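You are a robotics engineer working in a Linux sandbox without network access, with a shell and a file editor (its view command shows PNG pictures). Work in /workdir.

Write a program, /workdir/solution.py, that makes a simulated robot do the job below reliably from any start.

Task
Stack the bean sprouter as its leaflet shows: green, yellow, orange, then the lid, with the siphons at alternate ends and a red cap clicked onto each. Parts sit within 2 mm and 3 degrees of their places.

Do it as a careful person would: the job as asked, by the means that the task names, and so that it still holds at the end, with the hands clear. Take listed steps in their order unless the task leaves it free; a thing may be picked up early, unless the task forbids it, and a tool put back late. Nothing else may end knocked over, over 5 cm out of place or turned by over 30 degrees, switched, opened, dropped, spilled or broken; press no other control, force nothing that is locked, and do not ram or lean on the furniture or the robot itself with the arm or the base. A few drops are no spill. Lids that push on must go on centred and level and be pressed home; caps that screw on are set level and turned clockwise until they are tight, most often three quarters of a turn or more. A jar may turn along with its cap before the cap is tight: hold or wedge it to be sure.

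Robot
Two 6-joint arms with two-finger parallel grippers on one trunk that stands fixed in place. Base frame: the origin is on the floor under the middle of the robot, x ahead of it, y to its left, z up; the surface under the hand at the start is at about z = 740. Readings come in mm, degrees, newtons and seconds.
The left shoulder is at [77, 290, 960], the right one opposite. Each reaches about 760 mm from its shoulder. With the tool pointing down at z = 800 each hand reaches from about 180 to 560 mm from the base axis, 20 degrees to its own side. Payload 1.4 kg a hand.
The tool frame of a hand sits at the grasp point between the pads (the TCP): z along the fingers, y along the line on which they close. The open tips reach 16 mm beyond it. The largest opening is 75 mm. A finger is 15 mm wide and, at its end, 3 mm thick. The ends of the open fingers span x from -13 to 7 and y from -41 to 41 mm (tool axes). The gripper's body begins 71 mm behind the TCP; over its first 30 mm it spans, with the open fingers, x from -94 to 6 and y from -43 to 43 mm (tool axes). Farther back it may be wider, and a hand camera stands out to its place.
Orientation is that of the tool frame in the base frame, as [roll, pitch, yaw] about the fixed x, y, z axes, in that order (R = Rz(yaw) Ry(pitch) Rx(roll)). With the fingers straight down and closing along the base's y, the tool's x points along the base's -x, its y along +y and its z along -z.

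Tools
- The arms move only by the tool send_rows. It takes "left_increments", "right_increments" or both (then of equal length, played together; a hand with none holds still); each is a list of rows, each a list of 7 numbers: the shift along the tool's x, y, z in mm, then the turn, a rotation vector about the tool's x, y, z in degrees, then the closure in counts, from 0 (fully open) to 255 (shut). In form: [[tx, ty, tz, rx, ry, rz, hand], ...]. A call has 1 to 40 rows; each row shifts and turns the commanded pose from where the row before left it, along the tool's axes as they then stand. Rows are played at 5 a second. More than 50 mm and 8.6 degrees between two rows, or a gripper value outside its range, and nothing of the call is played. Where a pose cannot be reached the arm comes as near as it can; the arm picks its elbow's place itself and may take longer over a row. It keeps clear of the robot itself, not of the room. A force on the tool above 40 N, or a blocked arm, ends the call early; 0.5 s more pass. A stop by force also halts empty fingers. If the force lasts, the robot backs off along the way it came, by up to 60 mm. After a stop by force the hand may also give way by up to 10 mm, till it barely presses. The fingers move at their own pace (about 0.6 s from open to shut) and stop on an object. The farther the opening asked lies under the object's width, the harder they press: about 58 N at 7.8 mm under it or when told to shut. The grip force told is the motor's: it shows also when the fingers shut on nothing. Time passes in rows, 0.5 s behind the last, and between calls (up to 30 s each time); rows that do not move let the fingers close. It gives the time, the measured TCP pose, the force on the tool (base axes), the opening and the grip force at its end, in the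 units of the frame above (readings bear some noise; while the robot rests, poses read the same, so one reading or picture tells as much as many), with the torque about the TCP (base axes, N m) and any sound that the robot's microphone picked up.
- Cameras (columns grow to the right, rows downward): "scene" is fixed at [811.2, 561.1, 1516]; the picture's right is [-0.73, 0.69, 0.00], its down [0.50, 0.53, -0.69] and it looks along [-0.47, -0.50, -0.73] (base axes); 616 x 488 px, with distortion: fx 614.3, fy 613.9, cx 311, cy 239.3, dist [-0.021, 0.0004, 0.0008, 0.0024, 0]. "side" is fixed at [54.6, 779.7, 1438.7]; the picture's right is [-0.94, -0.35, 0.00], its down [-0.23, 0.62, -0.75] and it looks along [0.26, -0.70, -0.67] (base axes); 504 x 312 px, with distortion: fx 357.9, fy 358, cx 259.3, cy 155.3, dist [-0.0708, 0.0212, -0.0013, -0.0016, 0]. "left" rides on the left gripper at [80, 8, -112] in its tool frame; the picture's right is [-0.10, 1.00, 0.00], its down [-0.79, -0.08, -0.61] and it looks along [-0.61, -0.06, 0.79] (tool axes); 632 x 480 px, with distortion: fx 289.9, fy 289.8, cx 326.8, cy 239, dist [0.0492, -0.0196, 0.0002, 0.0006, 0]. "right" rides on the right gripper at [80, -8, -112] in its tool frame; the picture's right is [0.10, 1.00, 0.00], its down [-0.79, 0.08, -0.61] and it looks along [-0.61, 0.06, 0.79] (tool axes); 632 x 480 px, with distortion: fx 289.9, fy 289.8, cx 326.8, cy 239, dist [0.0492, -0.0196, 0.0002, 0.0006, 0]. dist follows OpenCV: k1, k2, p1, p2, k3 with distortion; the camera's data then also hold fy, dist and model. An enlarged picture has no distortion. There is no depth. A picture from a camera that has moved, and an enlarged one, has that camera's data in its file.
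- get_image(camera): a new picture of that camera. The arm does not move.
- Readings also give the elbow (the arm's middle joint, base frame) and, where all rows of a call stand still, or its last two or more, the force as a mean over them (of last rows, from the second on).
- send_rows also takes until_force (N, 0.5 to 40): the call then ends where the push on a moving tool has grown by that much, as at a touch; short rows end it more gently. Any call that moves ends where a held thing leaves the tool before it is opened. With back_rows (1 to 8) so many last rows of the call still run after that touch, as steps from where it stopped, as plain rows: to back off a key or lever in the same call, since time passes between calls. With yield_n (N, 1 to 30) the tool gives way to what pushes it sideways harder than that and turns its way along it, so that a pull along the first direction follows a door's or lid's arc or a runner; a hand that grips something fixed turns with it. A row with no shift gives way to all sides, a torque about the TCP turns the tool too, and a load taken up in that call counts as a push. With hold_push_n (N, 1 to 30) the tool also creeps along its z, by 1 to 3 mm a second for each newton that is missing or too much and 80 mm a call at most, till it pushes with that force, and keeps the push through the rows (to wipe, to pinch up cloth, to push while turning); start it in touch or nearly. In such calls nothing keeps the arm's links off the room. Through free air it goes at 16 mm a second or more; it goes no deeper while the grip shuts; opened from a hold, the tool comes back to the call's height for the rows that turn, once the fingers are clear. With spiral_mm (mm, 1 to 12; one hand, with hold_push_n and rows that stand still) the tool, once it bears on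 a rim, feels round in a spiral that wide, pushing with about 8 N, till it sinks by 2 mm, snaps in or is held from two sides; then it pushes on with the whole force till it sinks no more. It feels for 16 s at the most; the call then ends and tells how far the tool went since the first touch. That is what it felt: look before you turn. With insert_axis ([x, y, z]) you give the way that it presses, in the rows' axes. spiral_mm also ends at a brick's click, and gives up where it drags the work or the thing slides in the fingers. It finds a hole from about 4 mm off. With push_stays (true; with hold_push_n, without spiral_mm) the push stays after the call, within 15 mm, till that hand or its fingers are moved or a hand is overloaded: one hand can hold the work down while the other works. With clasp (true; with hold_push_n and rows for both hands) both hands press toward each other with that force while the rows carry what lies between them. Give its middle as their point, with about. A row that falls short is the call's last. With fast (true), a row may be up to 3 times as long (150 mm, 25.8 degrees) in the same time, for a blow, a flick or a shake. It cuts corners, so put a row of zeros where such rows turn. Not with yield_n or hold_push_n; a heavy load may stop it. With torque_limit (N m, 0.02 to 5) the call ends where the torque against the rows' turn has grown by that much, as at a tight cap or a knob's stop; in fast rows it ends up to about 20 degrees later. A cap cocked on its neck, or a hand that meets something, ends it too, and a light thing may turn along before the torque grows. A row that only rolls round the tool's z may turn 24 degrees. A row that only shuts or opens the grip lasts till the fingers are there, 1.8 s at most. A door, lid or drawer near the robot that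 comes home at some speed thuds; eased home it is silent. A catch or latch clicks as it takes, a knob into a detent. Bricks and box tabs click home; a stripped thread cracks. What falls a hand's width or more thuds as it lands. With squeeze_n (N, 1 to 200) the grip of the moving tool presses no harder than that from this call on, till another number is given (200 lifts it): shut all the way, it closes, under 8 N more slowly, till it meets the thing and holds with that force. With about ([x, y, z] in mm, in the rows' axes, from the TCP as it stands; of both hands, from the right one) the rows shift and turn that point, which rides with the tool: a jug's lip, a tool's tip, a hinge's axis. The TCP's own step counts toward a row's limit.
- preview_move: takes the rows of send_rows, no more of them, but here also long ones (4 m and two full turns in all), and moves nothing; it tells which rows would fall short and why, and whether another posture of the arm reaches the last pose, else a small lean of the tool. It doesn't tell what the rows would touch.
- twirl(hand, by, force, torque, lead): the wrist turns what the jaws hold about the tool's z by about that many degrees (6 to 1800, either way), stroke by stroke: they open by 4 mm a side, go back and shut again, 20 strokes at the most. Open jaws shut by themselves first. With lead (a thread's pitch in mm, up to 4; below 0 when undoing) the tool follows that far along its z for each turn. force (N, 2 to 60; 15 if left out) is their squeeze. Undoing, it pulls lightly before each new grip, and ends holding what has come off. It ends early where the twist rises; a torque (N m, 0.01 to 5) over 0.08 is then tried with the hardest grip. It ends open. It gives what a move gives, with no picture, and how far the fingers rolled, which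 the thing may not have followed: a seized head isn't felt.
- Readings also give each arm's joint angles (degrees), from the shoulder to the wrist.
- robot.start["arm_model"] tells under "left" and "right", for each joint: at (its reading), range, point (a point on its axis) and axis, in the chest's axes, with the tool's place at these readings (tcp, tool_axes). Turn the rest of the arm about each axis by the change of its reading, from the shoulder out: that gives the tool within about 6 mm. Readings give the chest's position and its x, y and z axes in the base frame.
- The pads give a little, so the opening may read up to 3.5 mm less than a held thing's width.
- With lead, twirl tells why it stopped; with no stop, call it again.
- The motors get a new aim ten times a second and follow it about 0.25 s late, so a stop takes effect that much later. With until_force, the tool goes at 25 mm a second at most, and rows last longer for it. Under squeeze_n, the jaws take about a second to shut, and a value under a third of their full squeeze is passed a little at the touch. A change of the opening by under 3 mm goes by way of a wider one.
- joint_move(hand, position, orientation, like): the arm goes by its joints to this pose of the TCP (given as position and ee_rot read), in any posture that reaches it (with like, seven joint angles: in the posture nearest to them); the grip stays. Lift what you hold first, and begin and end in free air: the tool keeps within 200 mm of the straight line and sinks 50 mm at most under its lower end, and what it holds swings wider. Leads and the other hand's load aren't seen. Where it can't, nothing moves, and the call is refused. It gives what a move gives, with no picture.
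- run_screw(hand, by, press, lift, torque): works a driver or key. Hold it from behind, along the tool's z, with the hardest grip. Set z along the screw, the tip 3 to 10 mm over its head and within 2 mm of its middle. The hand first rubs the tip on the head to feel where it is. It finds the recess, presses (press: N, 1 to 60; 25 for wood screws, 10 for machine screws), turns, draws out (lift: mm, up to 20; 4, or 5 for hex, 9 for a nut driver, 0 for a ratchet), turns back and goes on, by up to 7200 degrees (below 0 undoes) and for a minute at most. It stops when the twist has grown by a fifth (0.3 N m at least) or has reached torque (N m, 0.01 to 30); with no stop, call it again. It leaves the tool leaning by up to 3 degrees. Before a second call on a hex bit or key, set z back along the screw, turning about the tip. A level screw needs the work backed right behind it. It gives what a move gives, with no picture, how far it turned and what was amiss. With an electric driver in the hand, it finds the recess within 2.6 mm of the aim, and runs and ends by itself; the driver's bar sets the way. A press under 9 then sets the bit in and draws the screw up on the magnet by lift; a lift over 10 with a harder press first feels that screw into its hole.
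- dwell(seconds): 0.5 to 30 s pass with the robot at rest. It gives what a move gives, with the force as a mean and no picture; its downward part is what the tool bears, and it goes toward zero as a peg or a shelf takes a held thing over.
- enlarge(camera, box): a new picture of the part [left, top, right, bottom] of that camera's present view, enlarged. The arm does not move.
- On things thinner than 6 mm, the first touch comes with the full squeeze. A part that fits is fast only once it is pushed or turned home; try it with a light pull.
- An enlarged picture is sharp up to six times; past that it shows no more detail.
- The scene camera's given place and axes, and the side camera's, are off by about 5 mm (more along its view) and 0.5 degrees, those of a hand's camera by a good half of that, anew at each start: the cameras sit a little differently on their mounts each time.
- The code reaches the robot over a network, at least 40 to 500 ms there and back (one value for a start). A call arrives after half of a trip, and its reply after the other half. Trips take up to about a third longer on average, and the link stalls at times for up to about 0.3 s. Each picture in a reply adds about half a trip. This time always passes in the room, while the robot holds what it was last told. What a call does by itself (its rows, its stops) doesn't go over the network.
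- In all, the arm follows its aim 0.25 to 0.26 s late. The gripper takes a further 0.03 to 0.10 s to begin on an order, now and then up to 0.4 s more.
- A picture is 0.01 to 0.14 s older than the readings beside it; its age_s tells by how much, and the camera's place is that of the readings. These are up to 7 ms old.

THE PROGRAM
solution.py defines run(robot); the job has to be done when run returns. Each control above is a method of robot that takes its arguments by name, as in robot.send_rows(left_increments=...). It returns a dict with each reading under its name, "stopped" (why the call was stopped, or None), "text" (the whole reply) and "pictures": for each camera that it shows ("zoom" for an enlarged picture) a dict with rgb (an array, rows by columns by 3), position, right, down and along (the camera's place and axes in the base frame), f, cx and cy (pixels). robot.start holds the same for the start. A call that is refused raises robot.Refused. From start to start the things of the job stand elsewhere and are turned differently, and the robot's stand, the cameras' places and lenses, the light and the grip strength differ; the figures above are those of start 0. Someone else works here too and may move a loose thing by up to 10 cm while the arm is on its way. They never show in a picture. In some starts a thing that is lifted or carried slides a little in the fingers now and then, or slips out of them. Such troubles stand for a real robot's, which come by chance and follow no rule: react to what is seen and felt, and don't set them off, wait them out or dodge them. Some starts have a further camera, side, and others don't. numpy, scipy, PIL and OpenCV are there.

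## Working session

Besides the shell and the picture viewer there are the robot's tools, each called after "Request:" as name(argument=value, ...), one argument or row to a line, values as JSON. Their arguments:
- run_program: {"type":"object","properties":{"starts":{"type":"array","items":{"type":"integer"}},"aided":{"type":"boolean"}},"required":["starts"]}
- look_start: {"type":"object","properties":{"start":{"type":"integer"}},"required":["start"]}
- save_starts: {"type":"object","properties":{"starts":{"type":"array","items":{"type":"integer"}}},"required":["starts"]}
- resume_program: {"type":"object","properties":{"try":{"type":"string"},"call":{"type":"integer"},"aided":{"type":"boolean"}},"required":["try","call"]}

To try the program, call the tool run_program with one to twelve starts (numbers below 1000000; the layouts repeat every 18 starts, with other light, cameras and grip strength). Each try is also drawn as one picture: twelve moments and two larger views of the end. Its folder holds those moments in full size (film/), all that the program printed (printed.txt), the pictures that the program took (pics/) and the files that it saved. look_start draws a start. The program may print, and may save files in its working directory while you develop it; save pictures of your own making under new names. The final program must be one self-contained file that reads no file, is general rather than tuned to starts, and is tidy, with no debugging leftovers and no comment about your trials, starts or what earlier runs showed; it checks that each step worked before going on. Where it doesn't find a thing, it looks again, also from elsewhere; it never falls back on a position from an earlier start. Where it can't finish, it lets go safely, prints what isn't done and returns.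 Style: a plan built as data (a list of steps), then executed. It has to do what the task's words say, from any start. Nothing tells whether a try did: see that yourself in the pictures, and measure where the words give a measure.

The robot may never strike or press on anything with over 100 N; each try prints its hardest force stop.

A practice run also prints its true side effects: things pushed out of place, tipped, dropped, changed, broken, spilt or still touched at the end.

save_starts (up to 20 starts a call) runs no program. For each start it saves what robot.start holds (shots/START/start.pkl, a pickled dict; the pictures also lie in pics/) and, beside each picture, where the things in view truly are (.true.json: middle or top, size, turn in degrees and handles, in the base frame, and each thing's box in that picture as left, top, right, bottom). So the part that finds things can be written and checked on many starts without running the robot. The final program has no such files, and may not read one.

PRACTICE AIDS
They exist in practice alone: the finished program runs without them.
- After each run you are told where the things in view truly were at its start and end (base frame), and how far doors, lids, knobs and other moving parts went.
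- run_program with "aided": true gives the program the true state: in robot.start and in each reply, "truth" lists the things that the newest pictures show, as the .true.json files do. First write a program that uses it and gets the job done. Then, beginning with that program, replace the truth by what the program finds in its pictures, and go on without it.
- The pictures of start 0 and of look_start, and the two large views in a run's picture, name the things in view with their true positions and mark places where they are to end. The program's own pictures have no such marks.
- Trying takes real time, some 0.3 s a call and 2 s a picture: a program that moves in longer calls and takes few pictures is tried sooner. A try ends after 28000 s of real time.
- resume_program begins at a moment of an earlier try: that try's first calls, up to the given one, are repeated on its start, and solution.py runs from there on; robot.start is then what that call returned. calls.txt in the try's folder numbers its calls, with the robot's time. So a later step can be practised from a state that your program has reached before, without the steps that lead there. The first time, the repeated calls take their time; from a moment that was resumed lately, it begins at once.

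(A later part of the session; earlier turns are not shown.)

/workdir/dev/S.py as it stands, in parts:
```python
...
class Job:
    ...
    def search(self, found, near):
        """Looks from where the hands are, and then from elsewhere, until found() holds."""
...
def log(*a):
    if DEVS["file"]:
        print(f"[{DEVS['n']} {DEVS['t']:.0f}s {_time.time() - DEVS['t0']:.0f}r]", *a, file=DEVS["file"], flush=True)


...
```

Request:
run_program(
  starts=[5000,5001,6000,6001],
  aided=true,
)

```text
start 5000: the program ran to its end; ended at 640 s after 619 calls; force stops 1, the hardest at 43 N; side effects: none; picture: runs/045_start5000/film.png
truly, at the start (base frame, mm): sprouter drip dish middle [443.0, 119.0, 763.0], turned -87.0 degrees; green seed tray middle [304.0, 316.0, 762.0], turned -90.0 degrees; yellow seed tray middle [528.0, -79.0, 762.0], turned -116.0 degrees; orange seed tray middle [492.0, 330.0, 762.0], turned -86.0 degrees; sprouter lid middle [356.0, -91.0, 756.0], turned -85.0 degrees; siphon cap middle [311.0, 134.0, 750.0], turned -7.0 degrees; siphon cap middle [292.0, 57.0, 750.0], turned -94.0 degrees; siphon cap middle [256.0, -20.0, 750.0], turned -49.0 degrees; cone disc middle [314.0, -325.0, 771.0], turned -90.0 degrees; cone disc middle [404.0, -325.0, 771.0], turned -90.0 degrees; red sealing ring middle [504.0, -320.0, 761.0], turned -90.0 degrees; cone disc middle [314.0, -420.0, 771.0], turned -90.0 degrees; cone disc middle [404.0, -420.0, 771.0], turned -90.0 degrees; drying board middle [414.0, -420.0, 760.0], turned -90.0 degrees; drum hood middle [504.0, -420.0, 777.0], turned -90.0 degrees; cone disc middle [314.0, -515.0, 771.0], turned -90.0 degrees
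truly, at the end (base frame, mm): sprouter drip dish middle [444.0, 120.0, 763.0], turned -87.0 degrees; green seed tray middle [445.0, 120.0, 800.0], turned 92.0 degrees; yellow seed tray middle [444.0, 119.0, 836.0], turned -88.0 degrees; orange seed tray middle [445.0, 120.0, 872.0], turned 93.0 degrees; sprouter lid middle [444.0, 120.0, 902.0], turned -87.0 degrees; siphon cap middle [443.0, 162.0, 801.0], turned 45.0 degrees; siphon cap middle [446.0, 77.0, 837.0], turned 44.0 degrees; siphon cap middle [443.0, 162.0, 873.0], turned -60.0 degrees; sprouter leaflet middle [751.0, 188.0, 873.0], turned -83.0 degrees; cone disc middle [314.0, -325.0, 771.0], turned -90.0 degrees; cone disc middle [404.0, -325.0, 771.0], turned -90.0 degrees; red sealing ring middle [504.0, -320.0, 761.0], turned -90.0 degrees
green onto dish: the left hand was stopped: stopped in row 9 (left hand): the force on the tool passed its limit at 43 N (the readings are from after the stop); the commanded pose is now the measured one
green on dish: 0.3 mm and 0.1 degrees off
cap onto green: cap 1 has left the fingers
cap on green: clicked
yellow on green: 0.6 mm and 0.1 degrees off
cap on yellow: clicked
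orange on yellow: 0.5 mm and 0.0 degrees off
cap on orange: clicked
lid onto orange: lid has left the fingers
lid on orange: 0.3 mm and 0.3 degrees off
The sprouter is stacked.

start 5001: the program ran to its end; ended at 772 s after 629 calls; force stops 0; side effects: none; picture: runs/045_start5001/film.png
truly, at the start (base frame, mm): sprouter drip dish middle [452.0, 57.0, 763.0], turned 1.0 degrees; green seed tray middle [307.0, 257.0, 762.0], turned -97.0 degrees; yellow seed tray middle [512.0, -161.0, 762.0], turned -120.0 degrees; orange seed tray middle [472.0, 301.0, 762.0], turned 108.0 degrees; sprouter lid middle [314.0, -252.0, 756.0], turned 81.0 degrees; siphon cap middle [307.0, 27.0, 750.0], turned -160.0 degrees; siphon cap middle [289.0, 87.0, 750.0], turned -161.0 degrees; siphon cap middle [333.0, -43.0, 750.0], turned -3.0 degrees; cone disc middle [264.0, -425.0, 771.0], turned -90.0 degrees; cone disc middle [354.0, -425.0, 771.0], turned -90.0 degrees; red sealing ring middle [454.0, -420.0, 761.0], turned -90.0 degrees; sprouter leaflet middle [716.0, 71.0, 873.0], turned -91.0 degrees; cone disc middle [264.0, -520.0, 771.0], turned -90.0 degrees; cone disc middle [354.0, -520.0, 771.0], turned -90.0 degrees; drying board middle [364.0, -520.0, 760.0], turned -90.0 degrees
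truly, at the end (base frame, mm): sprouter drip dish middle [455.0, 56.0, 763.0], turned 2.0 degrees; green seed tray middle [454.0, 56.0, 800.0], turned 2.0 degrees; yellow seed tray middle [454.0, 55.0, 836.0], turned -178.0 degrees; orange seed tray middle [453.0, 55.0, 872.0], turned 2.0 degrees; sprouter lid middle [454.0, 56.0, 902.0], turned 2.0 degrees; siphon cap middle [412.0, 54.0, 837.0], turned -38.0 degrees; siphon cap middle [495.0, 57.0, 873.0], turned -114.0 degrees; sprouter leaflet middle [716.0, 71.0, 873.0], turned -91.0 degrees
green on dish: 0.3 mm and 0.1 degrees off
cap on green: clicked
yellow on green: 0.5 mm and 0.2 degrees off
cap on yellow: clicked
orange onto yellow: orange has left the fingers
orange on yellow: 0.6 mm and 0.1 degrees off
cap on orange: clicked
lid on orange: 0.5 mm and 0.0 degrees off
The sprouter is stacked.

start 6000: the program ran to its end; ended at 1272 s after 906 calls; force stops 0; side effects: none; picture: runs/045_start6000/film.png
truly, at the start (base frame, mm): sprouter drip dish middle [533.0, 99.0, 763.0], turned -159.0 degrees; green seed tray middle [382.0, 299.0, 762.0], turned 79.0 degrees; yellow seed tray middle [572.0, -232.0, 762.0], turned 26.0 degrees; orange seed tray middle [608.0, 293.0, 762.0], turned -17.0 degrees; sprouter lid middle [383.0, -233.0, 756.0], turned 82.0 degrees; siphon cap middle [416.0, 16.0, 750.0], turned -111.0 degrees; siphon cap middle [459.0, -65.0, 750.0], turned 95.0 degrees; siphon cap middle [506.0, -59.0, 750.0], turned -46.0 degrees; cone disc middle [364.0, -425.0, 771.0], turned -90.0 degrees; cone disc middle [454.0, -425.0, 771.0], turned -90.0 degrees; cone disc middle [364.0, -520.0, 771.0], turned -90.0 degrees; red sealing ring middle [554.0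, -420.0, 761.0], turned -90.0 degrees; cone disc middle [454.0, -520.0, 771.0], turned -90.0 degrees
truly, at the end (base frame, mm): sprouter drip dish middle [534.0, 102.0, 763.0], turned -157.0 degrees; green seed tray middle [534.0, 102.0, 800.0], turned -157.0 degrees; yellow seed tray middle [534.0, 101.0, 836.0], turned 23.0 degrees; orange seed tray middle [535.0, 102.0, 872.0], turned -157.0 degrees; sprouter lid middle [535.0, 102.0, 902.0], turned 23.0 degrees; siphon cap middle [495.0, 85.0, 801.0], turned 61.0 degrees; siphon cap middle [496.0, 85.0, 873.0], turned 103.0 degrees; siphon cap middle [573.0, 118.0, 837.0], turned -23.0 degrees; sprouter leaflet middle [775.0, -13.0, 873.0], turned -89.0 degrees; cone disc middle [454.0, -425.0, 771.0], turned -90.0 degrees; red sealing ring middle [554.0, -420.0, 761.0], turned -90.0 degrees; cone disc middle [364.0, -425.0, 771.0], turned -90.0 degrees
green on dish: 0.3 mm and 0.2 degrees off
cap on green: clicked
yellow on green: 0.2 mm and 0.1 degrees off
yellow onto green: made-up trouble
cap on yellow: clicked
orange on yellow: 0.3 mm and 0.1 degrees off
orange onto yellow: orange has left the fingers
cap on orange: clicked
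lid onto orange: lid has left the fingers
lid on orange: 0.9 mm and 0.1 degrees off
The sprouter is stacked.

start 6001: the program ran to its end; ended at 1205 s after 1053 calls; force stops 0; side effects: none; picture: runs/045_start6001/film.png
truly, at the start (base frame, mm): sprouter drip dish middle [504.0, -66.0, 763.0], turned -14.0 degrees; green seed tray middle [375.0, 230.0, 762.0], turned -95.0 degrees; yellow seed tray middle [580.0, -237.0, 762.0], turned -9.0 degrees; orange seed tray middle [535.0, 211.0, 762.0], turned -88.0 degrees; sprouter lid middle [353.0, -317.0, 756.0], turned 91.0 degrees; siphon cap middle [336.0, 70.0, 750.0], turned -157.0 degrees; siphon cap middle [340.0, 24.0, 750.0], turned -123.0 degrees; siphon cap middle [358.0, -150.0, 750.0], turned 54.0 degrees; cone disc middle [364.0, -475.0, 771.0], turned -90.0 degrees; cone disc middle [454.0, -475.0, 771.0], turned -90.0 degrees; cone disc middle [364.0, -570.0, 771.0], turned -90.0 degrees; red sealing ring middle [554.0, -470.0, 761.0], turned -90.0 degrees; cone disc middle [454.0, -570.0, 771.0], turned -90.0 degrees; drying board middle [464.0, -570.0, 760.0], turned -90.0 degrees; drum hood middle [554.0, -570.0, 777.0], turned -90.0 degrees
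truly, at the end (base frame, mm): sprouter drip dish middle [504.0, -66.0, 763.0], turned -14.0 degrees; green seed tray middle [504.0, -65.0, 800.0], turned 166.0 degrees; yellow seed tray middle [505.0, -66.0, 836.0], turned -14.0 degrees; orange seed tray middle [504.0, -66.0, 872.0], turned 166.0 degrees; sprouter lid middle [504.0, -67.0, 902.0], turned 166.0 degrees; siphon cap middle [464.0, -56.0, 873.0], turned 160.0 degrees; siphon cap middle [546.0, -76.0, 837.0], turned -134.0 degrees; siphon cap middle [464.0, -55.0, 801.0], turned 11.0 degrees; cone disc middle [454.0, -475.0, 771.0], turned -90.0 degrees; cone disc middle [364.0, -475.0, 771.0], turned -90.0 degrees; red sealing ring middle [554.0, -470.0, 761.0], turned -90.0 degrees; sprouter leaflet middle [777.0, 44.0, 873.0], turned -89.0 degrees; cone disc middle [364.0, -570.0, 771.0], turned -90.0 degrees; drying board middle [464.0, -570.0, 760.0], turned -90.0 degrees; drum hood middle [554.0, -570.0, 777.0], turned -90.0 degrees
green onto dish: green not seen where expected
green on dish: 0.2 mm and 0.1 degrees off
green onto dish: made-up trouble
cap on green: clicked
yellow on green: 0.7 mm and 0.0 degrees off
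yellow onto green: yellow has left the fingers
cap on yellow: clicked
orange on yellow: 0.8 mm and 0.0 degrees off
orange onto yellow: made-up trouble
cap on orange: clicked
lid onto orange: made-up trouble
lid on orange: 0.7 mm and 0.1 degrees off
The sprouter is stacked.
```

```bash
cd /workdir/dev && ./fmax 45; W=200 ./lg 45_5000 30 130 fit | cut -c1-220
```

```text
5000:39 5001:29 6000:26 6001:10 
31 rows left 9 [358.4 318.8 822.6] F [-0.6 0.1 -1.3] gap 2.6 
35 route left 44 38
36 rows left 38 [390.2 113.8 850.2] F [-1.3 1 -0.8] gap 2.6 
36 watch right [267 302 320]
41 rows left 2 [390.8 95.7 839.9] F [-2.1 1.8 -1.2] gap 2.6 
42 FUMBLE 1 1
42 rows left 2 [391.9 94.8 840.4] F [0.8 -0.2 1.4] gap 2 
43 rows left 7 [390.3 104.3 833] F [-2.4 -3.5 17.8] gap 2 
44 rows left 9 [388 109.9 833.7] F [-2.3 -4.7 28.3] gap 2 
45 rows left 8 [387.8 109.8 829.6] F [-3.9 -4.7 31.4] gap 2 
46 rows left 9 [388 108.9 828.8] F [-2.8 -6.2 39] gap 2 
47 rows left 9 [390.8 105.9 836.2] F [-1 -2.1 16.2] gap 2 stopped in row 9 (left hand): the force on the tool passed its limit at 43 N (the readings are from after the stop); the commanded pose is now
47 PRINT green onto dish: the left hand was stopped: stopped in row 9 (left hand): the force on the tool passed its limit at 43 N (the readings are from after the stop); the commanded pose is now the 
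47 watch right [491 496 554]
48 route right 39 15
49 rows right 15 [183.8 59.8 943.3] F [0 -2.1 -1.3] gap 74.8 
51 route left 44 40
52 rows left 40 [358.9 318.8 807.4] F [0.4 -0.5 -0.2] gap 1.8 
54 rows left 1 [357.9 319.2 801.1] F [0.3 -0.2 -0.9] gap 1.8 
55 rows left 10 [375.5 316.5 778.9] F [0.9 0.9 10.1] gap 4.4 
56 rows left 1 [370.9 316.4 776] F [1.8 0.2 8.3] gap 4.5 
57 rows left 1 [358.5 317.6 771.5] F [-1.4 -0.1 -0.1] gap 14.5 
58 rows left 6 [358.7 317.6 813.2] F [0.3 0.4 -1.6] gap 14.5 
60 siphon green 1
61 loosened right offsets right cap 2
61 loosened vote 0.22
62 MOVE green left cost 0.7 base dish grasp [1.5 -53.5 37] lean 0 q [-16 5 153 21 90 74] [26 57 59 65 90 -61] to [443 125.7 778.1] off [-1.7 1.1 -1.5 2.6 -1.2 0.8]
62 watch right [205 235 243]
63 route right 61 11
64 rows right 11 [322.5 -27.1 953.8] F [-1.6 -1.2 -0.8] gap 74.8 
66 route left 43 20
67 rows left 20 [244 308.7 811.7] F [-0.1 0 0.7] gap 24.4 
69 rows left 3 [246.1 309.1 801.3] F [-0.4 -0.2 -0.2] gap 24.4 
71 rows left 6 [245.8 308.9 776.9] F [1.4 -0.2 -0.4] gap 24.4 
72 grasp miss [0.7 -0.2 0.7 0.1 0.2 -0.2]
73 rows left 1 [245.7 308.8 776.8] F [-0.2 1.2 -0.1] gap 2.5 
75 rows left 9 [245.6 309 825.7] F [0.5 -0.2 -3] gap 2.5 
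79 route left 44 39
80 rows left 39 [498.5 115.3 857.6] F [1.9 -0.4 -0.7] gap 2.5 
80 watch right [155 195 223]
84 loosened left offsets left dish
84 loosened vote 0.22
84 loosened green left green
84 loosened vote -0.46
84 reconsidered 0.43
85 rows left 7 [497.4 114.1 832.5] F [0.2 -1.7 0] gap 2.5 
89 miss [-0.9 0.8 10.7 -0.2 -0.2 -0.4] relerr [0.1 0 -0.3]
90 rows left 10 [498.4 115.6 834] F [0.2 0.5 -0.1] gap 2.5 
94 miss [0.1 -0.2 12.3 0 -0.1 0] relerr [0.1 0.1 0.3]
95 rows left 4 [499.2 115.5 822.9] F [-0.4 0.8 -0.4] gap 2.5 
99 enter [0.1 -0.6 1.2 0.1 -0.2 0] relerr [-0.5 0.1 0.2]
100 rows left 1 [499 115.2 822] F [-0.5 0.3 -0.3] gap 15.4 
101 rows left 6 [498.3 114.9 863.4] F [-1.8 0.6 -0.9] gap 15.4 
105 sits green [0.3 0.1 0.3] [0.2 0] true [444 120 800] 92 tilt 0 err [-1.2 7 0.1] true [444 120 763] -88 tilt 0 err [-1.4 7.1 0]
109 sits green [0.3 0 0.1] [0.2 -0.1] true [444 120 800] 92 tilt 0 err [-1.3 7.1 0.1] true [444 120 763] -88 tilt 0 err [-1.5 7.2 0.1]
109 stack green [0.3 -0.1] t[0 0] e[0.3 -0.1]
109 PRINT green on dish: 0.3 mm and 0.1 degrees off
112 loosened yellow scene yellow
112 loosened vote 0.0
112 MOVE cap 1 left cost 1.7 base green grasp [-0.4 1.4 23] lean 0 q [38 31 120 29 90 -37] [21 45 80 54 90 -21] to [440.8 169.4 790.1] off [-1.9 1 -1.6 2.8 -0.7 0.8]
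112 watch right [380 381 387]
113 route right 54 9
114 rows right 9 [370.6 -83.9 947.7] F [-1.2 -0.5 -0.2] gap 74.8 
117 route left 38 30
118 rows left 30 [304.6 133.9 798.3] F [0.1 0.4 1.5] gap 38.4 
120 rows left 3 [310.3 126.7 788.4] F [-0.8 0.7 0.1] gap 38.4 
122 rows left 6 [310.6 124.2 764.5] F [0.2 0.5 1.1] gap 38.4 
123 rows left 1 [310.4 124.9 763.2] F [-0.3 0 0.5] gap 38.4 
124 grasp miss [1 0.3 0.3 -0.1 0.4 0]
125 rows left 1 [310.3 124.8 763] F [0.4 1 0.6] gap 14.5 
127 rows left 9 [310.8 125.3 811.3] F [-0.3 0.2 -0.7] gap 14.5 
```

```bash
cd /workdir/dev && ls src && wc -l src/*.py && grep -n "def \|^class " src/*mov*.py 2>/dev/null | head -60; W=200 ./lg 45_5000 0 44 fit | cut -c1-200 | tail -32
```

```text
00_head.py
10_geometry.py
20_vision.py
30_arm.py
40_belief.py
50_eyes.py
60_motion.py
70_planner.py
80_job.py
90_dev.py
    86 src/00_head.py
    96 src/10_geometry.py
   356 src/20_vision.py
   176 src/30_arm.py
   241 src/40_belief.py
   327 src/50_eyes.py
   211 src/60_motion.py
   164 src/70_planner.py
   417 src/80_job.py
   145 src/90_dev.py
  2219 total
4 siphon green 1
5 siphon yellow 1
6 siphon orange 1
11 leaflet scene 0.88 [660 156.2]
12 loosened lid side lid
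12 loosened vote 0.23
12 leaflet side 0.99 [659 178.4]
14 leaflet left 0.55 [608.2 -218.1]
16 leaflet right 0.62 [661.4 190.8]
16 missing set()
18 loosened right offsets right yellow
18 loosened yellow right yellow
18 loosened vote 0.02
19 MOVE green left cost 0.7 base dish grasp [1.5 53.5 37] lean 0 q [-12 25 126 30 90 78] [34 37 95 49 90 -53] to [445.4 123.5 778.2] off [-1.7 1 -1.5 2.5 -0.2 0.6]
19 watch right [307 314 318]
20 route right 78 14
21 rows right 14 [275.9 -67.8 944] F [0.1 0.3 -0.3] gap 74.8 
22 route left 36 22
23 rows left 22 [359.4 311.6 812.8] F [-0.1 -0.6 0.9] gap 24.8 
25 rows left 3 [356.4 318.2 801.1] F [0.2 -0.3 0.9] gap 24.8 
27 rows left 6 [356.9 318.7 775.2] F [0.6 0.3 0.4] gap 24.8 
28 grasp miss [1.2 0.5 0.5 -0.3 0.3 0.3]
29 rows left 1 [356.6 319 774.3] F [-0.2 -0.1 -0.6] gap 2.6 
31 rows left 9 [358.4 318.8 822.6] F [-0.6 0.1 -1.3] gap 2.6 
35 route left 44 38
36 rows left 38 [390.2 113.8 850.2] F [-1.3 1 -0.8] gap 2.6 
36 watch right [267 302 320]
41 rows left 2 [390.8 95.7 839.9] F [-2.1 1.8 -1.2] gap 2.6 
42 FUMBLE 1 1
42 rows left 2 [391.9 94.8 840.4] F [0.8 -0.2 1.4] gap 2 
43 rows left 7 [390.3 104.3 833] F [-2.4 -3.5 17.8] gap 2 
44 rows left 9 [388 109.9 833.7] F [-2.3 -4.7 28.3] gap 2 
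```

```bash
cd /workdir/dev && cat src/60_motion.py; sed -n 1,420p src/80_job.py | grep -n "def "; grep -n "FUMBLE" -B25 -A12 src/90_dev.py | sed -n 1,70p
```

```text
# ------------------------------------------------------------------- moving

class Mover:
    """Brings the tools to true poses by ways that keep clear of everything known."""

    def __init__(self, robot, world):
        self.robot, self.world = robot, world
        self.lowered = 0.0
        self.stations = {hand: self.station_poses(arm) for hand, arm in world.arms.items()}

    def rows(self, hand, readings):
        arm = self.world.arms[hand]
        closure = round(255 * (1 - arm.opening / OPEN))
        return [[*to_vector(inv(a) @ b).round(4).tolist(), closure] for a, b in zip([arm.reading] + readings, readings)]

    def play(self, hand, readings, **options):
        """Moves through poses as the arm reads them; returns why it was stopped, if it was."""
        rows = self.rows(hand, readings)
        for first in range(0, len(rows), 40):
            reply = self.robot.send_rows(**{hand + "_increments": rows[first:first + 40]}, **options)
            self.world.note(reply)
            if "left the tool" in str(reply["stopped"]):
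                self.world.note(self.robot.dwell(seconds=1.0))
            self.check_load(hand)
            if "out of reach" in reply["text"]:
                raise Trouble(f"the {hand} hand fell short")
            if reply["stopped"]:
                return reply["stopped"]
        return None

    def check_load(self, hand):
        name, arm = self.world.load(hand), self.world.arms[hand]
        if name and arm.gap < 0.4 * arm.width:
            self.world.attach(name, None)
            self.world.known.discard(name)
            raise Trouble(f"{name} has left the fingers")

    def readings(self, hand, poses):
        return [self.world.arms[hand].bent(T, -self.world.offsets(hand)) for T in poses]

    def follow(self, hand, poses):
        stopped = self.play(hand, self.readings(hand, poses))
        if stopped:
            raise Trouble(f"the {hand} hand was stopped: {stopped}")

    def line(self, hand, T, step=12.0):
        self.follow(hand, straight(self.world.frame(hand), T, step))

    def lower(self, hand, depth):
        """A slow stroke downward; where it meets something, the soft arm presses by about 2 N for each mm left."""
        self.lowered += depth
        self.line(hand, shift(z=-depth) @ self.world.frame(hand), 3)

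    def rise(self, hand, least=0.0, aside=(0.0, 0.0)):
        """Takes back the strokes downward, and so their pressure."""
        height, self.lowered = max(self.lowered, least), 0.0
        start = shift(*aside) @ self.world.frame(hand)
        self.follow(hand, straight(start, shift(z=height) @ start, 8))

    def retreat(self, hand):
        """Rises, slanting as far as it takes to get past the robot's body and to stay within reach."""
        now = self.world.frame(hand)
        ways = [straight(now, shift(ahead, 0, share * max(self.lowered, HOVER)) @ now, 8)
                for ahead, share in ((0, 1), (15, 1), (-15, 1), (0, 0.5), (30, 1), (-30, 1), (60, 1))]
        self.lowered = 0.0
        self.follow(hand, next((way for way in ways if self.playable(hand, way)), []))

    def settle(self, hand, T, tolerance):
        """Repeats a short move until the readings have got there, as friction holds the joints back."""
        for _ in range(4):
            if norm((self.world.frame(hand) - T)[:3, 3] * (1, 1, 0.7)) < tolerance:
                return
            self.line(hand, T, 8)

    def approach(self, hand, T, tolerance):
        """Comes down to T with a run-up that moves every joint the same way each time, so that friction repeats."""
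        arm = self.world.arms[hand]
        ways = np.sign(arm.inverse(shift(z=20) @ T) - arm.inverse(T) + (1, 0, 0, 0, 1, 1))
        for repeat in range(5):
            now = self.world.frame(hand)
            aim = between(T, now, 0.35 if repeat else 0)
            run_up = [arm.bent(shift(z=height) @ aim, ways * bias)
                      for height, bias in ((15, 1.2), (15, 1.2), (12, 0.6), (9, 0), (6, 0), (3, 0), (0, 0))]
            self.follow(hand, straight(now, shift(z=max(T[2, 3] + 15 - now[2, 3], 0)) @ now, 7) + run_up)
            if norm((self.world.frame(hand) - T)[:3, 3] * (1, 1, 0.3)) < tolerance + 0.1 * repeat:
                return

    def grip(self, hand, opening):
        arm = self.world.arms[hand]
        arm.opening = opening
        self.play(hand, [arm.reading])

    def swept(self, hand, poses):
        """The balls of an arm and its load at each pose."""
        world, arm, poses = self.world, self.world.arms[hand], np.asarray(poses)
        balls, name = arm.balls(poses, max(arm.gap, arm.opening)), world.load(hand)
        if name:
            return np.hstack([balls, place_balls(poses @ world.belief.mean[name], part_balls(kind_of(name)))])
        return balls

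    def routes(self, hand, A, B, floor, margin):
        """Ways from A to B that rise, draw in or swerve at both ends; the low and direct ones come first."""
        arm = self.world.arms[hand]
        options = np.array([*itertools.product(range(0, 200, 20), (0, 60, 130, 200), (0, -60, 60), (0, 0.5, 0.8, 1))])
        for rise, pull, swerve, slant in options[np.argsort(np.abs(options) @ (1, 0.5, 2, 150), kind="stable")]:
            bends = []
            for T in (A, B):
                up = max(max(min(A[2, 3], B[2, 3]), floor) + rise - T[2, 3], 0)
                x, y = arm.base[:2] - T[:2, 3]
                inward = np.clip(math.hypot(x, y) - 220, 0, pull)
                step = apply(turn(z=math.degrees(math.atan2(y, x))), (inward, swerve, up))
                bends += [shift(z=(1 - slant) * up) @ T, shift(*step) @ T]
            a, c, b, d = bends
            if self.world.margin(hand, bends + [B]).min() > margin:
                legs = [straight(A, a, 20), straight(a, c, 25), arm.arc(c, d), straight(d, b, 25), straight(b, B, 20)]
                yield [T for leg in legs for T in leg + leg[-1:]]

    def travel(self, hand, goal):
        """Takes the first route with room to spare, or else the one with most."""
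        world, start, name = self.world, self.world.frame(hand), self.world.load(hand)
        blocks, neighbour = world.blocks([name], solid=True), world.balls(other(hand))
        hanging = start[2, 3] - self.swept(hand, [start])[0, :, 2].min()
        floor = TABLE + hanging + (40 if name in CAPS else 70)
        needed = min(world.margin(hand, start), np.clip(world.margin(hand, goal), -4, 2)) - 1
        best, most = None, 0.0
        for poses in self.routes(hand, start, goal, floor, needed):
            if world.margin(hand, poses).min() < needed:
                continue
            path = np.array([start] + poses)
            balls = self.swept(hand, path)
            room = np.minimum(clearance(balls, blocks), ball_clearance(balls, neighbour) - 15)
            upright = [(norm((path - path[i])[:, :2], axis=(1, 2)) < 0.01) & (room > room[i] - 4) for i in (0, -1)]
            least = np.where(np.any(upright, 0), np.inf, room).min()
            if least > most + 2.5 and self.playable(hand, poses):
                best, most = self.paced(hand, path, room), least
            if most > 30:
                break
        if best is None:
            raise Blocked(f"no clear way for the {hand} hand")
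        log("route", hand, round(min(most, 999)), len(best))  # DEV
        self.follow(hand, best)

    def paced(self, hand, path, room):
        """The path in steps that are the shorter the less room there is, as fast joints lag unevenly."""
        turns = np.abs(np.diff(self.world.arms[hand].inverse(path), axis=0)).max(1)
        allowed = np.clip(ndimage.minimum_filter1d(room, 5)[1:] / 8, 1.5, 7)
        counts = np.maximum(np.ceil(turns / allowed), 1).astype(int)
        return [between(A, B, (i + 1) / count) for A, B, count in zip(path, path[1:], counts) for i in range(count)]

    def playable(self, hand, poses):
        """Asks the robot whether the arm gets through the poses without meeting the robot itself."""
        rows = self.rows(hand, self.readings(hand, poses[::-1][::1 + len(poses) // 20][::-1]))
        reply = self.robot.preview_move(**{hand + "_increments": rows})
        self.world.listen(reply)
        return "fall short" not in reply["text"]

    @staticmethod
    def station_poses(arm):
        """Tool poses all over an arm's reach, for it to wait and watch at."""
        options = itertools.product(range(-72, 73, 12), range(200, 621, 60), (150, 210, 270, 330),
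                                    range(-75, 76, 25), (0, 15, 30, 45))
        poses = np.array([level(*arm.base[:2], TABLE, bearing) @ hand_pose((radius, 0, height), swing, lean)
                          for bearing, radius, height, swing, lean in options])
        return poses[arm.margin(poses, 0) > 3]

    def watch(self, hand, point, way=()):
        """Brings a hand to where it is clear of the other's way and its camera sees a point from another side."""
        world, partner = self.world, other(hand)
        now = world.frame(hand)
        poses = np.concatenate([[now], self.stations[hand]])
        cameras = poses @ world.belief.mean[hand + " camera"]
        rays = point - cameras[:, :3, 3]
        x, y, z = np.einsum("nji,nj->in", cameras[:, :3, :3], rays)
        framing = ramp(np.abs(np.arctan2(x, z)), 0.3, 1.0) + ramp(np.abs(np.arctan2(y, z) + 0.32), 0.06, 0.45)
        cost = np.abs(norm(rays, axis=1) - 290) + 500 * framing + 200 * ramp(-unit(rays)[:, 2], 0.7, 0.3)
        cost[1:] += 40 + 0.08 * norm(poses[1:, :3, 3] - now[:3, 3], axis=1) + 1e4 * (world.margin(hand, poses[1:]) < 6)
        others = world.arms[partner].balls([world.frame(partner), *way], OPEN)
        if way:
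            view = unit(point - (way[-1] @ world.belief.mean[partner + " camera"])[:3, 3])
            cost += 150 * ramp(unit(rays) @ view, 0.55, 1)
        blocks = world.blocks(solid=True)
        probes = point + np.array([(0, 0, 0), (50, 0, 0), (-50, 0, 0), (0, 50, 0), (0, -50, 0)])
        choices = []
        for i in np.argsort(cost)[:np.sum(cost < (1e4 if way else 450))]:
            balls = self.swept(hand, poses[i:i + 1])
            if ball_clearance(balls, others)[0] > 60 and clearance(balls, blocks)[0] > 30:
                choices.append((cost[i] + 250 * (1 - in_sight(cameras[i, :3, 3], probes, [], others[-1]).mean()), i))
            if len(choices) == 40:
                break
        log("watch", hand, [round(c) for c, _ in sorted(choices)[:3]])  # DEV
        self.visit(hand, [poses[i] for _, i in sorted(choices)[:8]])

    def park(self, hand):
        """Takes a hand to a place nearby that is well away from all parts."""
        world, now = self.world, self.world.frame(hand)
        poses = np.concatenate([[now], self.stations[hand]])
        poses = poses[np.argsort(norm((poses - now) * (100, 100, 100, 1), axis=(1, 2)))[:1500]]
        balls, blocks = self.swept(hand, poses), world.blocks(solid=True)
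        spare = [clearance(balls, blocks[:2]) - 40, clearance(balls, blocks[2:]) - 110,
                 ball_clearance(balls, world.balls(other(hand))) - 60, world.margin(hand, poses) - 6]
        self.visit(hand, poses[np.min(spare, 0) > 0][:80:10])

    def visit(self, hand, poses):
        """Goes to the first of the poses to which there is a way."""
        for T in poses:
            try:
                return None if np.allclose(T, self.world.frame(hand)) else self.travel(hand, T)
            except Trouble:
                continue
        raise Blocked(f"no free place for the {hand} hand")
7:    def __init__(self, robot):
17:    def search(self, found, near):
37:    def require(self, names):
47:    def survey(self):
60:    def refresh(self):
69:    def expect(self, cameras, names, hidden=()):
81:    def goal(self, move):
86:    def footing(self, base):
91:    def make_room(self, hand, stops, point):
97:    def pick(self, move):
125:    def lift(self, hand):
129:        def way(offset):
134:        def merit(offset):
143:    def put_down(self, hand, tool):
157:    def miss(self, move):
162:    def aim(self, move, offset):
167:    def place(self, move):
195:    def unseat(self, move):
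200:    def line_up(self, move, aside):
212:    def enter(self, move):
217:        def loosen():
237:    def click(self, move):
250:    def release(self, hand):
257:    def offset(self, name, base):
262:    def sits(self, name, base):
274:    def centred(self, name, base, allowed, tolerance):
281:    def measure_stack(self, name, base):
294:    def recover(self):
310:    def attempt(self, step, names):
327:    def execute(self, move):
343:    def perform(self, step):
353:    def assemble(self, step):
380:    def withdraw(self):
393:    def abandon(self, hand):
401:def run(robot):
13-def _truth(kind, T):
14-    ts = [t for t in DEVS["truth"] or [] if _NAMES.get(t['name']) == kind]
15-    if not ts:
16-        return ""
17-    c = apply(T, (0, 0, (32 if kind == 'lid' else TOP[kind]) / 2))
18-    t = min(ts, key=lambda t: norm(c - t['centre']))
19-    return f"true {t['centre']} {t['yaw']} tilt {t.get('tilt')} err {c - t['centre']}"
20-
21-
22-class spy:
23-    def __init__(self, robot):
24-        self.r, self.start, self.Refused = robot, robot.start, robot.Refused
25-        DEVS["file"] = open("log.txt", "w"); _os.makedirs("fits", exist_ok=True)
26-        import builtins
27-        globals()["print"] = lambda *a, **k: (builtins.print(*a, **k), None if k else log("PRINT", *a))
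28-
29-    def __getattr__(self, key):
30-        def call(**kw):
31-            DEVS["n"] += 1
32-            if DEVS["n"] - DEVS.get("last", 0) > 420:
33-                raise RuntimeError("dev abort")
34-            if key == "send_rows" and DEVS.get("drop"):
35-                (k, rows), = kw.items()
36-                n = max(int(len(rows) * DEVS.pop("drop")), 1)
37-                self.r.send_rows(**{k: rows[:n]}); self.r.send_rows(**{k: [[0] * 6 + [150]] * 2})
38:                log("FUMBLE", n, len(rows)); kw = {k: [[0] * 6 + [255]] * 2}; DEVS["last"] = DEVS["n"]
39-            r = getattr(self.r, key)(**kw)
40-            DEVS["t"] = r.get("time_s", DEVS["t"]); DEVS["truth"] = r.get("truth") or DEVS["truth"]
41-            if key == "send_rows":
42-                h = [h for h in HANDS if h + "_increments" in kw][0]
43-                log("  rows", h, len(kw[h + "_increments"]), np.array(r[h + "_position"]), "F", np.array(r[h + "_ft_force"]), "gap", r[h + "_finger_gap"], r["stopped"] or "", r.get("heard") or "",
44-                    *[l[50:140] for l in r["text"].split("\n") if "short" in l])
45-            if key == "preview_move" and "short" in r["text"]:
46-                log("  preview", r["text"][25:110].replace("\n", " "))
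47-            return r
48-        return call
49-
50-
--
98-
99-
100-_START = int(_os.getcwd().rpartition("start")[2]) if "_start" in _os.getcwd() else 0
101-_RNG = np.random.default_rng(_START)
102-
103-
104-def sabotage(move, count, aside):
105-    if 1000 <= _START < 2000 and count == 0:
106-        return unit(_RNG.normal(size=2)) * (2.6 if move.name in CAPS else 4.5)
107-    return aside
108-
109-
110-def fumble(job, move):
111-    if 4000 <= _START < 5000 and move.name not in DEVS and move.name not in CAPS:
112-        DEVS[move.name] = 1; w = job.world; now = w.frame(move.name)[:3, 3]
113-        props = [n for n in w.in_view() if n != move.name and n not in w.base_of]
114-        props.sort(key=lambda n: norm(w.frame(n)[:3, 3] - now) + 100 * (n in CAPS) + 60 * (n == "lid"))
115-        for n in props:
116-            p = w.frame(n)[:3, 3]; d = unit((now - p) * (1, 1, 0) + _RNG.normal(size=3) * (40, 40, 0))
117-            to = p + d * (_RNG.uniform(20, 45) if n in CAPS else _RNG.uniform(50, 100)) + (0, 0, TOP[kind_of(n)] + 35)
118-            try:
119-                job.make_room(move.hand, [shift(*(to - now)) @ w.frame(move.hand)], p)
120-                job.mover.travel(move.hand, shift(*(to - now)) @ w.frame(move.hand))
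121-            except Trouble:
122-                continue
123:            log("FUMBLE on", n); DEVS["drop"] = 1.0
124-            job.mover.play(move.hand, [w.arms[move.hand].reading])
125-    if 2000 <= _START < 4000 and move.name not in DEVS and (move.name in CAPS) == (_START < 3000):
126-        DEVS[move.name] = 1
127-        DEVS["drop"] = _RNG.uniform(0.25, 0.8)
128-
```

```bash
cd /workdir/dev && sed -n 97,256p src/80_job.py; grep -n "force" src/[0-8]*.py | cut -c1-170; sed -n 128,145p src/90_dev.py
```

```text
    def pick(self, move):
        world, mover, name, hand = self.world, self.mover, move.name, move.hand
        arm, planned = world.arms[hand], world.frame(name)
        arm.opening, arm.width = move.width + move.spare, move.width
        mover.travel(hand, raised(planned @ move.grasp, HOVER))
        for height in (HOVER - 10, 0):
            self.expect([hand], [name], hidden=[name])
            if norm(to_vector(inv(planned) @ world.frame(name))) > 14:
                raise Trouble(f"{name} has moved")
            target = raised(world.frame(name) @ move.grasp, height)
            mover.line(hand, target, 5)
            if world.frame(hand)[2, 3] - target[2, 3] > 10:
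                raise Trouble(f"the fingers met something on their way to {name}")
            mover.settle(hand, target, 1.5)
        self.expect([hand], [name], hidden=[name])
        miss = to_vector(inv(world.frame(hand)) @ world.frame(name) @ move.grasp)
        log("grasp miss", miss)  # DEV
        if norm(miss) > 7:
            raise Trouble(f"{name} has moved")
        mover.settle(hand, world.frame(name) @ move.grasp, 1.8)
        mover.grip(hand, 0)
        world.loosen(name, 1.5, 0.4, 1, 1.5)
        if not 0.4 < arm.gap / arm.width < 1.6:
            raise Trouble(f"the fingers have not closed on {name}")
        self.eyes.look([hand], [name])
        world.attach(name, hand)
        self.picked_at = world.frame(hand)

    def lift(self, hand):
        """Raises a load, first drawing it out from under what overhangs it."""
        world, name, start = self.world, self.world.load(hand), self.world.frame(hand)

        def way(offset):
            low, out = shift(z=7) @ start, shift(*offset, 7) @ start
            top = shift(*offset, HOVER + 15) @ start
            return straight(start, low, 4) + [low] + straight(low, out, 8) + [out] + straight(out, top, 10)

        def merit(offset):
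            room = clearance(self.mover.swept(hand, way(offset)), world.blocks([name])).min()
            return min(room, 7) - norm(offset) / 15

        offsets = itertools.product((0, 15, 30, 45, -15), (0, -15, 15))
        self.mover.follow(hand, way(max(offsets, key=merit)))
        world.loosen(name, 0.4, 0.4 if name in CAPS else 2, 1.5, 0.5)
        self.expect([hand], [name])

    def put_down(self, hand, tool):
        """Sets the load on the table, or gently on what it was taken from, with the tool about at the given pose."""
        world, name = self.world, self.world.load(hand)
        bottom = lowest(kind_of(name), tool @ world.belief.mean[name])
        floor = TABLE if bottom < TABLE + 7 else bottom + 4
        self.make_room(hand, [tool], tool[:3, 3])
        self.mover.travel(hand, shift(z=HOVER) @ tool)
        self.eyes.scan(hand)
        self.mover.settle(hand, shift(z=HOVER - 10) @ tool, 1.5)
        for _ in range(2):
            self.mover.lower(hand, max(lowest(kind_of(name), world.frame(name)) - floor, 0) + 1.5)
        self.release(hand)
        world.known.discard(name)

    def miss(self, move):
        """The held part's pose in its goal's frame; a cap's turn doesn't count."""
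        T = inv(self.goal(move)) @ self.world.frame(move.name)
        return T @ turn(z=-yaw_of(T)) if move.name in CAPS else T

    def aim(self, move, offset):
        """The tool pose that has the held part so far from its goal."""
        goal = self.goal(move)
        return goal @ shift(*offset) @ inv(goal @ self.miss(move)) @ self.world.frame(move.hand)

    def place(self, move):
        """Lines the held part up over its base by sight and lowers it, again if it doesn't go home."""
        world, name, hand = self.world, move.name, move.hand
        self.expect([other(hand)], [move.base])
        tool = self.goal(move) @ (move.grasp if name in CAPS else inv(world.belief.mean[name]))
        fumble(self, move)  # DEV
        self.mover.travel(hand, shift(z=HOVER + 8 * (name in CAPS)) @ tool)
        middle = (self.goal(move) + world.frame(move.base))[:3, 3] / 2 + (0, 0, 25)
        self.make_room(hand, [tool], middle)
        self.expect(self.eyes.all_cameras(hand), [move.base, name])
        fumble2(self, move)  # DEV
        drift = np.zeros(2)
        for count in range(PROBES):
            radius = np.clip(0.25 * (count - 2), 0, 1.6) * (name in CAPS)
            aside = radius * np.array([math.cos(2.4 * count), math.sin(2.4 * count)]) - drift
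            aside = sabotage(move, count, aside)  # DEV
            self.mover.rise(hand)
            start = self.line_up(move, aside)
            if norm(start - aside) > 1.5 or not self.enter(move):
                continue
            end = self.miss(move)[:2, 3]
            if self.click(move) if name in CAPS else self.centred(name, move.base, 1.0, 0.55 + 0.15 * count):
                return self.release(hand)
            drift = np.clip(0.5 * (drift + end - start), -0.6, 0.6)
            if name not in CAPS:
                self.unseat(move)
        raise Trouble(f"{name} doesn't go into its place")

    def unseat(self, move):
        """Takes a tier up through the middle of its base, so as not to drag it; a rising arm strays outward."""
        now, middle = self.world.frame(move.name)[:2, 3], self.world.frame(move.base)[:2, 3]
        self.mover.rise(move.hand, FOOT + 2, middle - now + 0.7 * unit(self.world.arms[move.hand].base[:2] - now))

    def line_up(self, move, aside):
        """Holds the part just above where it enters its base; returns how far beside its goal it is."""
        for count in range(5):
            self.mover.approach(move.hand, self.aim(move, (*aside, ENTRY[kind_of(move.name)] + 3.5)), 0.6)
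            self.world.loosen(move.name, 0.15, 0.15, 0.3, 0.1)
            self.expect(self.eyes.all_cameras(move.hand), [move.base, move.name], hidden=[move.base])
            miss = to_vector(self.miss(move))
            log("miss", miss, _truths(self, move))  # DEV
            if norm(miss[:2] - aside) < 0.7 + 0.1 * count and abs(miss[5]) < 0.7:
                break
        return miss[:2]

    def enter(self, move):
        """Lowers the part by a short stroke that stops just short of its seat; tells whether it went in."""
        world, name, hand = self.world, move.name, move.hand
        entry, unstrained = ENTRY[kind_of(name)], copy.deepcopy(world.belief)

        def loosen():
            world.loosen(name, 0.5, 0.7, 1, 0.5)
            world.loosen(move.base, 0.4, 0, 0, 0.3)

        for _ in range(2):
            self.mover.lower(hand, self.miss(move)[2, 3] - (entry - 6.2))
            if name not in CAPS or self.miss(move)[2, 3] > entry - 4.5:
                loosen()
                self.eyes.look(self.eyes.all_cameras(hand), [move.base, name])
            miss = self.miss(move)
            log("enter", to_vector(miss), _truths(self, move))  # DEV
            if entry - miss[2, 3] > (3 if name in CAPS else 4.3):
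                return True
            if entry - miss[2, 3] < 1 or norm(miss[:2, 3]) > 2.2:
                break
        # What gave way under the touch springs back.
        world.belief = unstrained
        loosen()
        return False

    def click(self, move):
        """Presses a cap that is on its siphon, harder if it doesn't click; tells whether it can be let go."""
        world = self.world
        for beyond in (4, 2, 2):
            self.mover.lower(move.hand, max(self.miss(move)[2, 3], 0) + beyond)
            if not world.clicked:
                world.loosen(move.name, 0.7, 1, 1.5, 0.7)
                self.eyes.look(self.eyes.all_cameras(move.hand), [move.base, move.name])
                log("unclicked", to_vector(self.miss(move)))  # DEV
            if world.clicked or self.miss(move)[2, 3] > 10:
                return world.clicked
        return True

    def release(self, hand):
        world, name = self.world, self.world.load(hand)
        world.attach(name, None)
        world.loosen(name, 1.5, 1.5, 1.5, 1.5)
        self.mover.grip(hand, world.arms[hand].width + LOOSE)
        self.mover.rise(hand, HOVER + 8)

src/80_job.py:367:                    if force_reseat(world, name):  # DEV
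src/80_job.py:397:        self.mover.play(hand, self.mover.readings(hand, straight(now, down, 5)), until_force=8)


def fumble2(job, move):
    key = "f2" + move.name
    if move.name in CAPS or key in DEVS or not (5000 <= _START < 6000 or 6000 <= _START < 7000 and "rs" + move.name in DEVS):
        return
    DEVS[key] = 1; w = job.world; DEVS["last"] = DEVS["n"]
    if _START >= 6000 and (PARTS.index(move.name) + _START) % 2:
        log("FUMBLE trouble"); raise Trouble("made-up trouble")
    job.mover.line(move.hand, shift(*_RNG.normal(size=2) * (8 if _START < 6000 else 1), -10) @ w.frame(move.hand))
    DEVS["drop"] = 1.0
    job.mover.play(move.hand, [w.arms[move.hand].reading])


def force_reseat(world, name):
    if 6000 <= _START < 8000 and "rs" + name not in DEVS and (name == "lid" or name in world.base_of.values()):
        DEVS["rs" + name] = 1; DEVS["last"] = DEVS["n"]
        return True
```

```bash
cd /workdir && grep -n "^HOVER\|^ENTRY\|^PROBES" dev/src/00_head.py; ls runs 2>/dev/null | tail -3; ls | head -30; cat dev/fmax; sed -n 294,352p dev/src/80_job.py
```

```text
44:ENTRY = {"cap": SIPHON[2] - CAP_SEAT, **{kind: FOOT for kind in TRAYS + ("lid",)}}
55:HOVER = 36.0  # height from which a part or its seat is approached
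57:PROBES = 14  # tries at a seat with one grasp
045_start5001
045_start6000
045_start6001
__pycache__
dev
lay.py
mont.py
pics
runs
shots
solution.py
start0
#!/bin/bash
for d in /workdir/runs/$(printf %03d $1)_*; do echo -n "${d##*start}:$(grep -oP 'F \[\K[^]]*' $d/log.txt | awk '{f=sqrt($1*$1+$2*$2+$3*$3); if(f>m)m=f} END{printf "%d",m}') "; done; echo
    def recover(self):
        """Draws the hands back from what they are close to, and sets down what they hold."""
        world = self.world
        for hand in HANDS:
            name = world.load(hand)
            if name in CAPS and world.clicked:
                self.release(hand)
                continue
            balls = self.mover.swept(hand, [world.frame(hand)])[0]
            if clearance(balls, world.blocks([name], solid=True)) < 8 or balls[:, 2].min() < TABLE + 40:
                if not name:
                    self.mover.grip(hand, max(world.arms[hand].opening, world.arms[hand].width + LOOSE))
                self.mover.retreat(hand)
            if name:
                self.put_down(hand, self.picked_at)

    def attempt(self, step, names):
        """Brings one of the parts to its place, or to where it can be grasped for that."""
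        self.refresh()
        self.require([step.base])
        self.require(names)
        options = [self.planner.first_seat()] if step.base == "dish" else seats(step.part, step.base)
        move = self.planner.plan([name for name in names if name in self.world.known], step.base, options)
        if move is None:
            self.world.known -= set(names)
            raise Trouble(f"no grasp brings {names[0]} nearer to its place")
        tool = self.world.frame(move.name) @ move.grasp
        try:
            self.execute(move)
        except self.troubles as trouble:
            self.planner.failed[move.hand] += [tool] * (3 if isinstance(trouble, Blocked) else 1)
            raise

    def execute(self, move):
        log_move(self, move)  # DEV
        goal = self.goal(move)
        self.make_room(move.hand, [self.world.frame(move.name) @ move.grasp, goal @ move.grasp], goal[:3, 3])
        self.pick(move)
        if move.base and self.offset(move.name, move.base)[0] < 5:
            if move.name in CAPS:
                self.click(move)
                return self.release(move.hand)
            self.unseat(move)
        self.lift(move.hand)
        if move.base is None:
            self.put_down(move.hand, move.seat @ move.grasp)
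        else:
            self.place(move)

    def perform(self, step):
        """Does a step and tells how it came out; after a cap, its tray is checked once more."""
        self.assemble(step)
        if step.part != "cap":
            across, _, angle = self.offset(*step)
            return f"{across:.1f} mm and {angle:.1f} degrees off"
        outcome = "clicked" if self.world.clicked else "seen home"
        self.assemble(Step(step.base, self.world.reopen(step.base)))
        return outcome
```

```bash
cd /workdir && python3 - <<'E'
import glob,re,numpy as np
out=[]
for f in sorted(glob.glob('runs/03[0-9]_*/log.txt')+glob.glob('runs/04[3-5]_*/log.txt')):
    seq=[]
    for l in open(f):
        if ' fit' in l or 'loosened' in l or 'reconsid' in l: continue
        m=re.search(r'rows (\w+) (\d+) \[([^\]]*)\] F \[([^\]]*)\]',l)
        if m:
            seq.append((int(m[2]),[float(x) for x in m[3].split()],[float(x) for x in m[4].split()])); continue
        if re.search(r'\d miss \[',l) or re.search(r'\s+miss \[',l) and 'grasp' not in l:
            s=[x for x in seq if 7<=x[0]<=11]
            if s: out.append((max(x[1][2] for x in s)-s[-1][1][2],max(x[2][2] for x in s),f[5:20]))
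        seq=[]
a=np.array([o[:2] for o in out]); print(len(a),np.percentile(a,[50,90,99,100],axis=0).T)
print(sorted(out)[-6:]); print(sorted(out,key=lambda o:o[1])[-6:])
E
head -c 600 runs/045_start5000/log.txt
```

```text
1265 [[  0.5    82.76  169.068 208.2  ]
 [  0.6     1.5     2.636  29.4  ]]
[(181.20000000000005, 1.4, '031_start2001/l'), (182.19999999999993, 0.8, '036_start83/log'), (182.79999999999995, 0.9, '032_start4002/l'), (183.0, 1.1, '038_start96/log'), (207.10000000000014, 0.9, '033_start52/log'), (208.20000000000005, 0.3, '038_start88/log')]
[(2.6000000000000227, 23.4, '045_start5000/l'), (0.0, 23.4, '045_start6000/l'), (4.0, 26.4, '045_start6000/l'), (2.6000000000000227, 27.1, '045_start5001/l'), (4.2999999999999545, 29.3, '045_start5001/l'), (8.900000000000091, 29.4, '045_start5001/l')]
[1 0s 2r]     fit#1 left fingers sup 0.98 seen 1.00 sur 2.4 sc 2.2 d [-1.4 -0.6 -5.4  0.1 -0.1 -0.1] 
[2 0s 3r]     fit#2 right fingers sup 0.99 seen 1.00 sur 1.5 sc 2.1 d [-3.6  0.4  1.2  0.2 -0.1 -0.1] 
[3 0s 4r]     fit#3 scene green sup 0.71 seen 1.00 sur 0.9 sc 0.6 d [ 0.5 -2.7  1.   0.4  0.1  1.1] true [304.0, 316.0, 762.0] -90.0 tilt 0 err [-7.2 -1.4  1. ]
[4 0s 5r]     fit#4 scene green sup 1.00 seen 1.00 sur 0.9 sc 2.3 d [ 0.6 -4.   3.   0.4 -0.1  0.8] true [304.0, 316.0, 762.0] -90.0 tilt 0 err [-5.8 -1.4  3. ]
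[4 0s 5r] siphon green 1
[4 0s 5r]     fit#5 scene green sup 1.00 seen 1.
```

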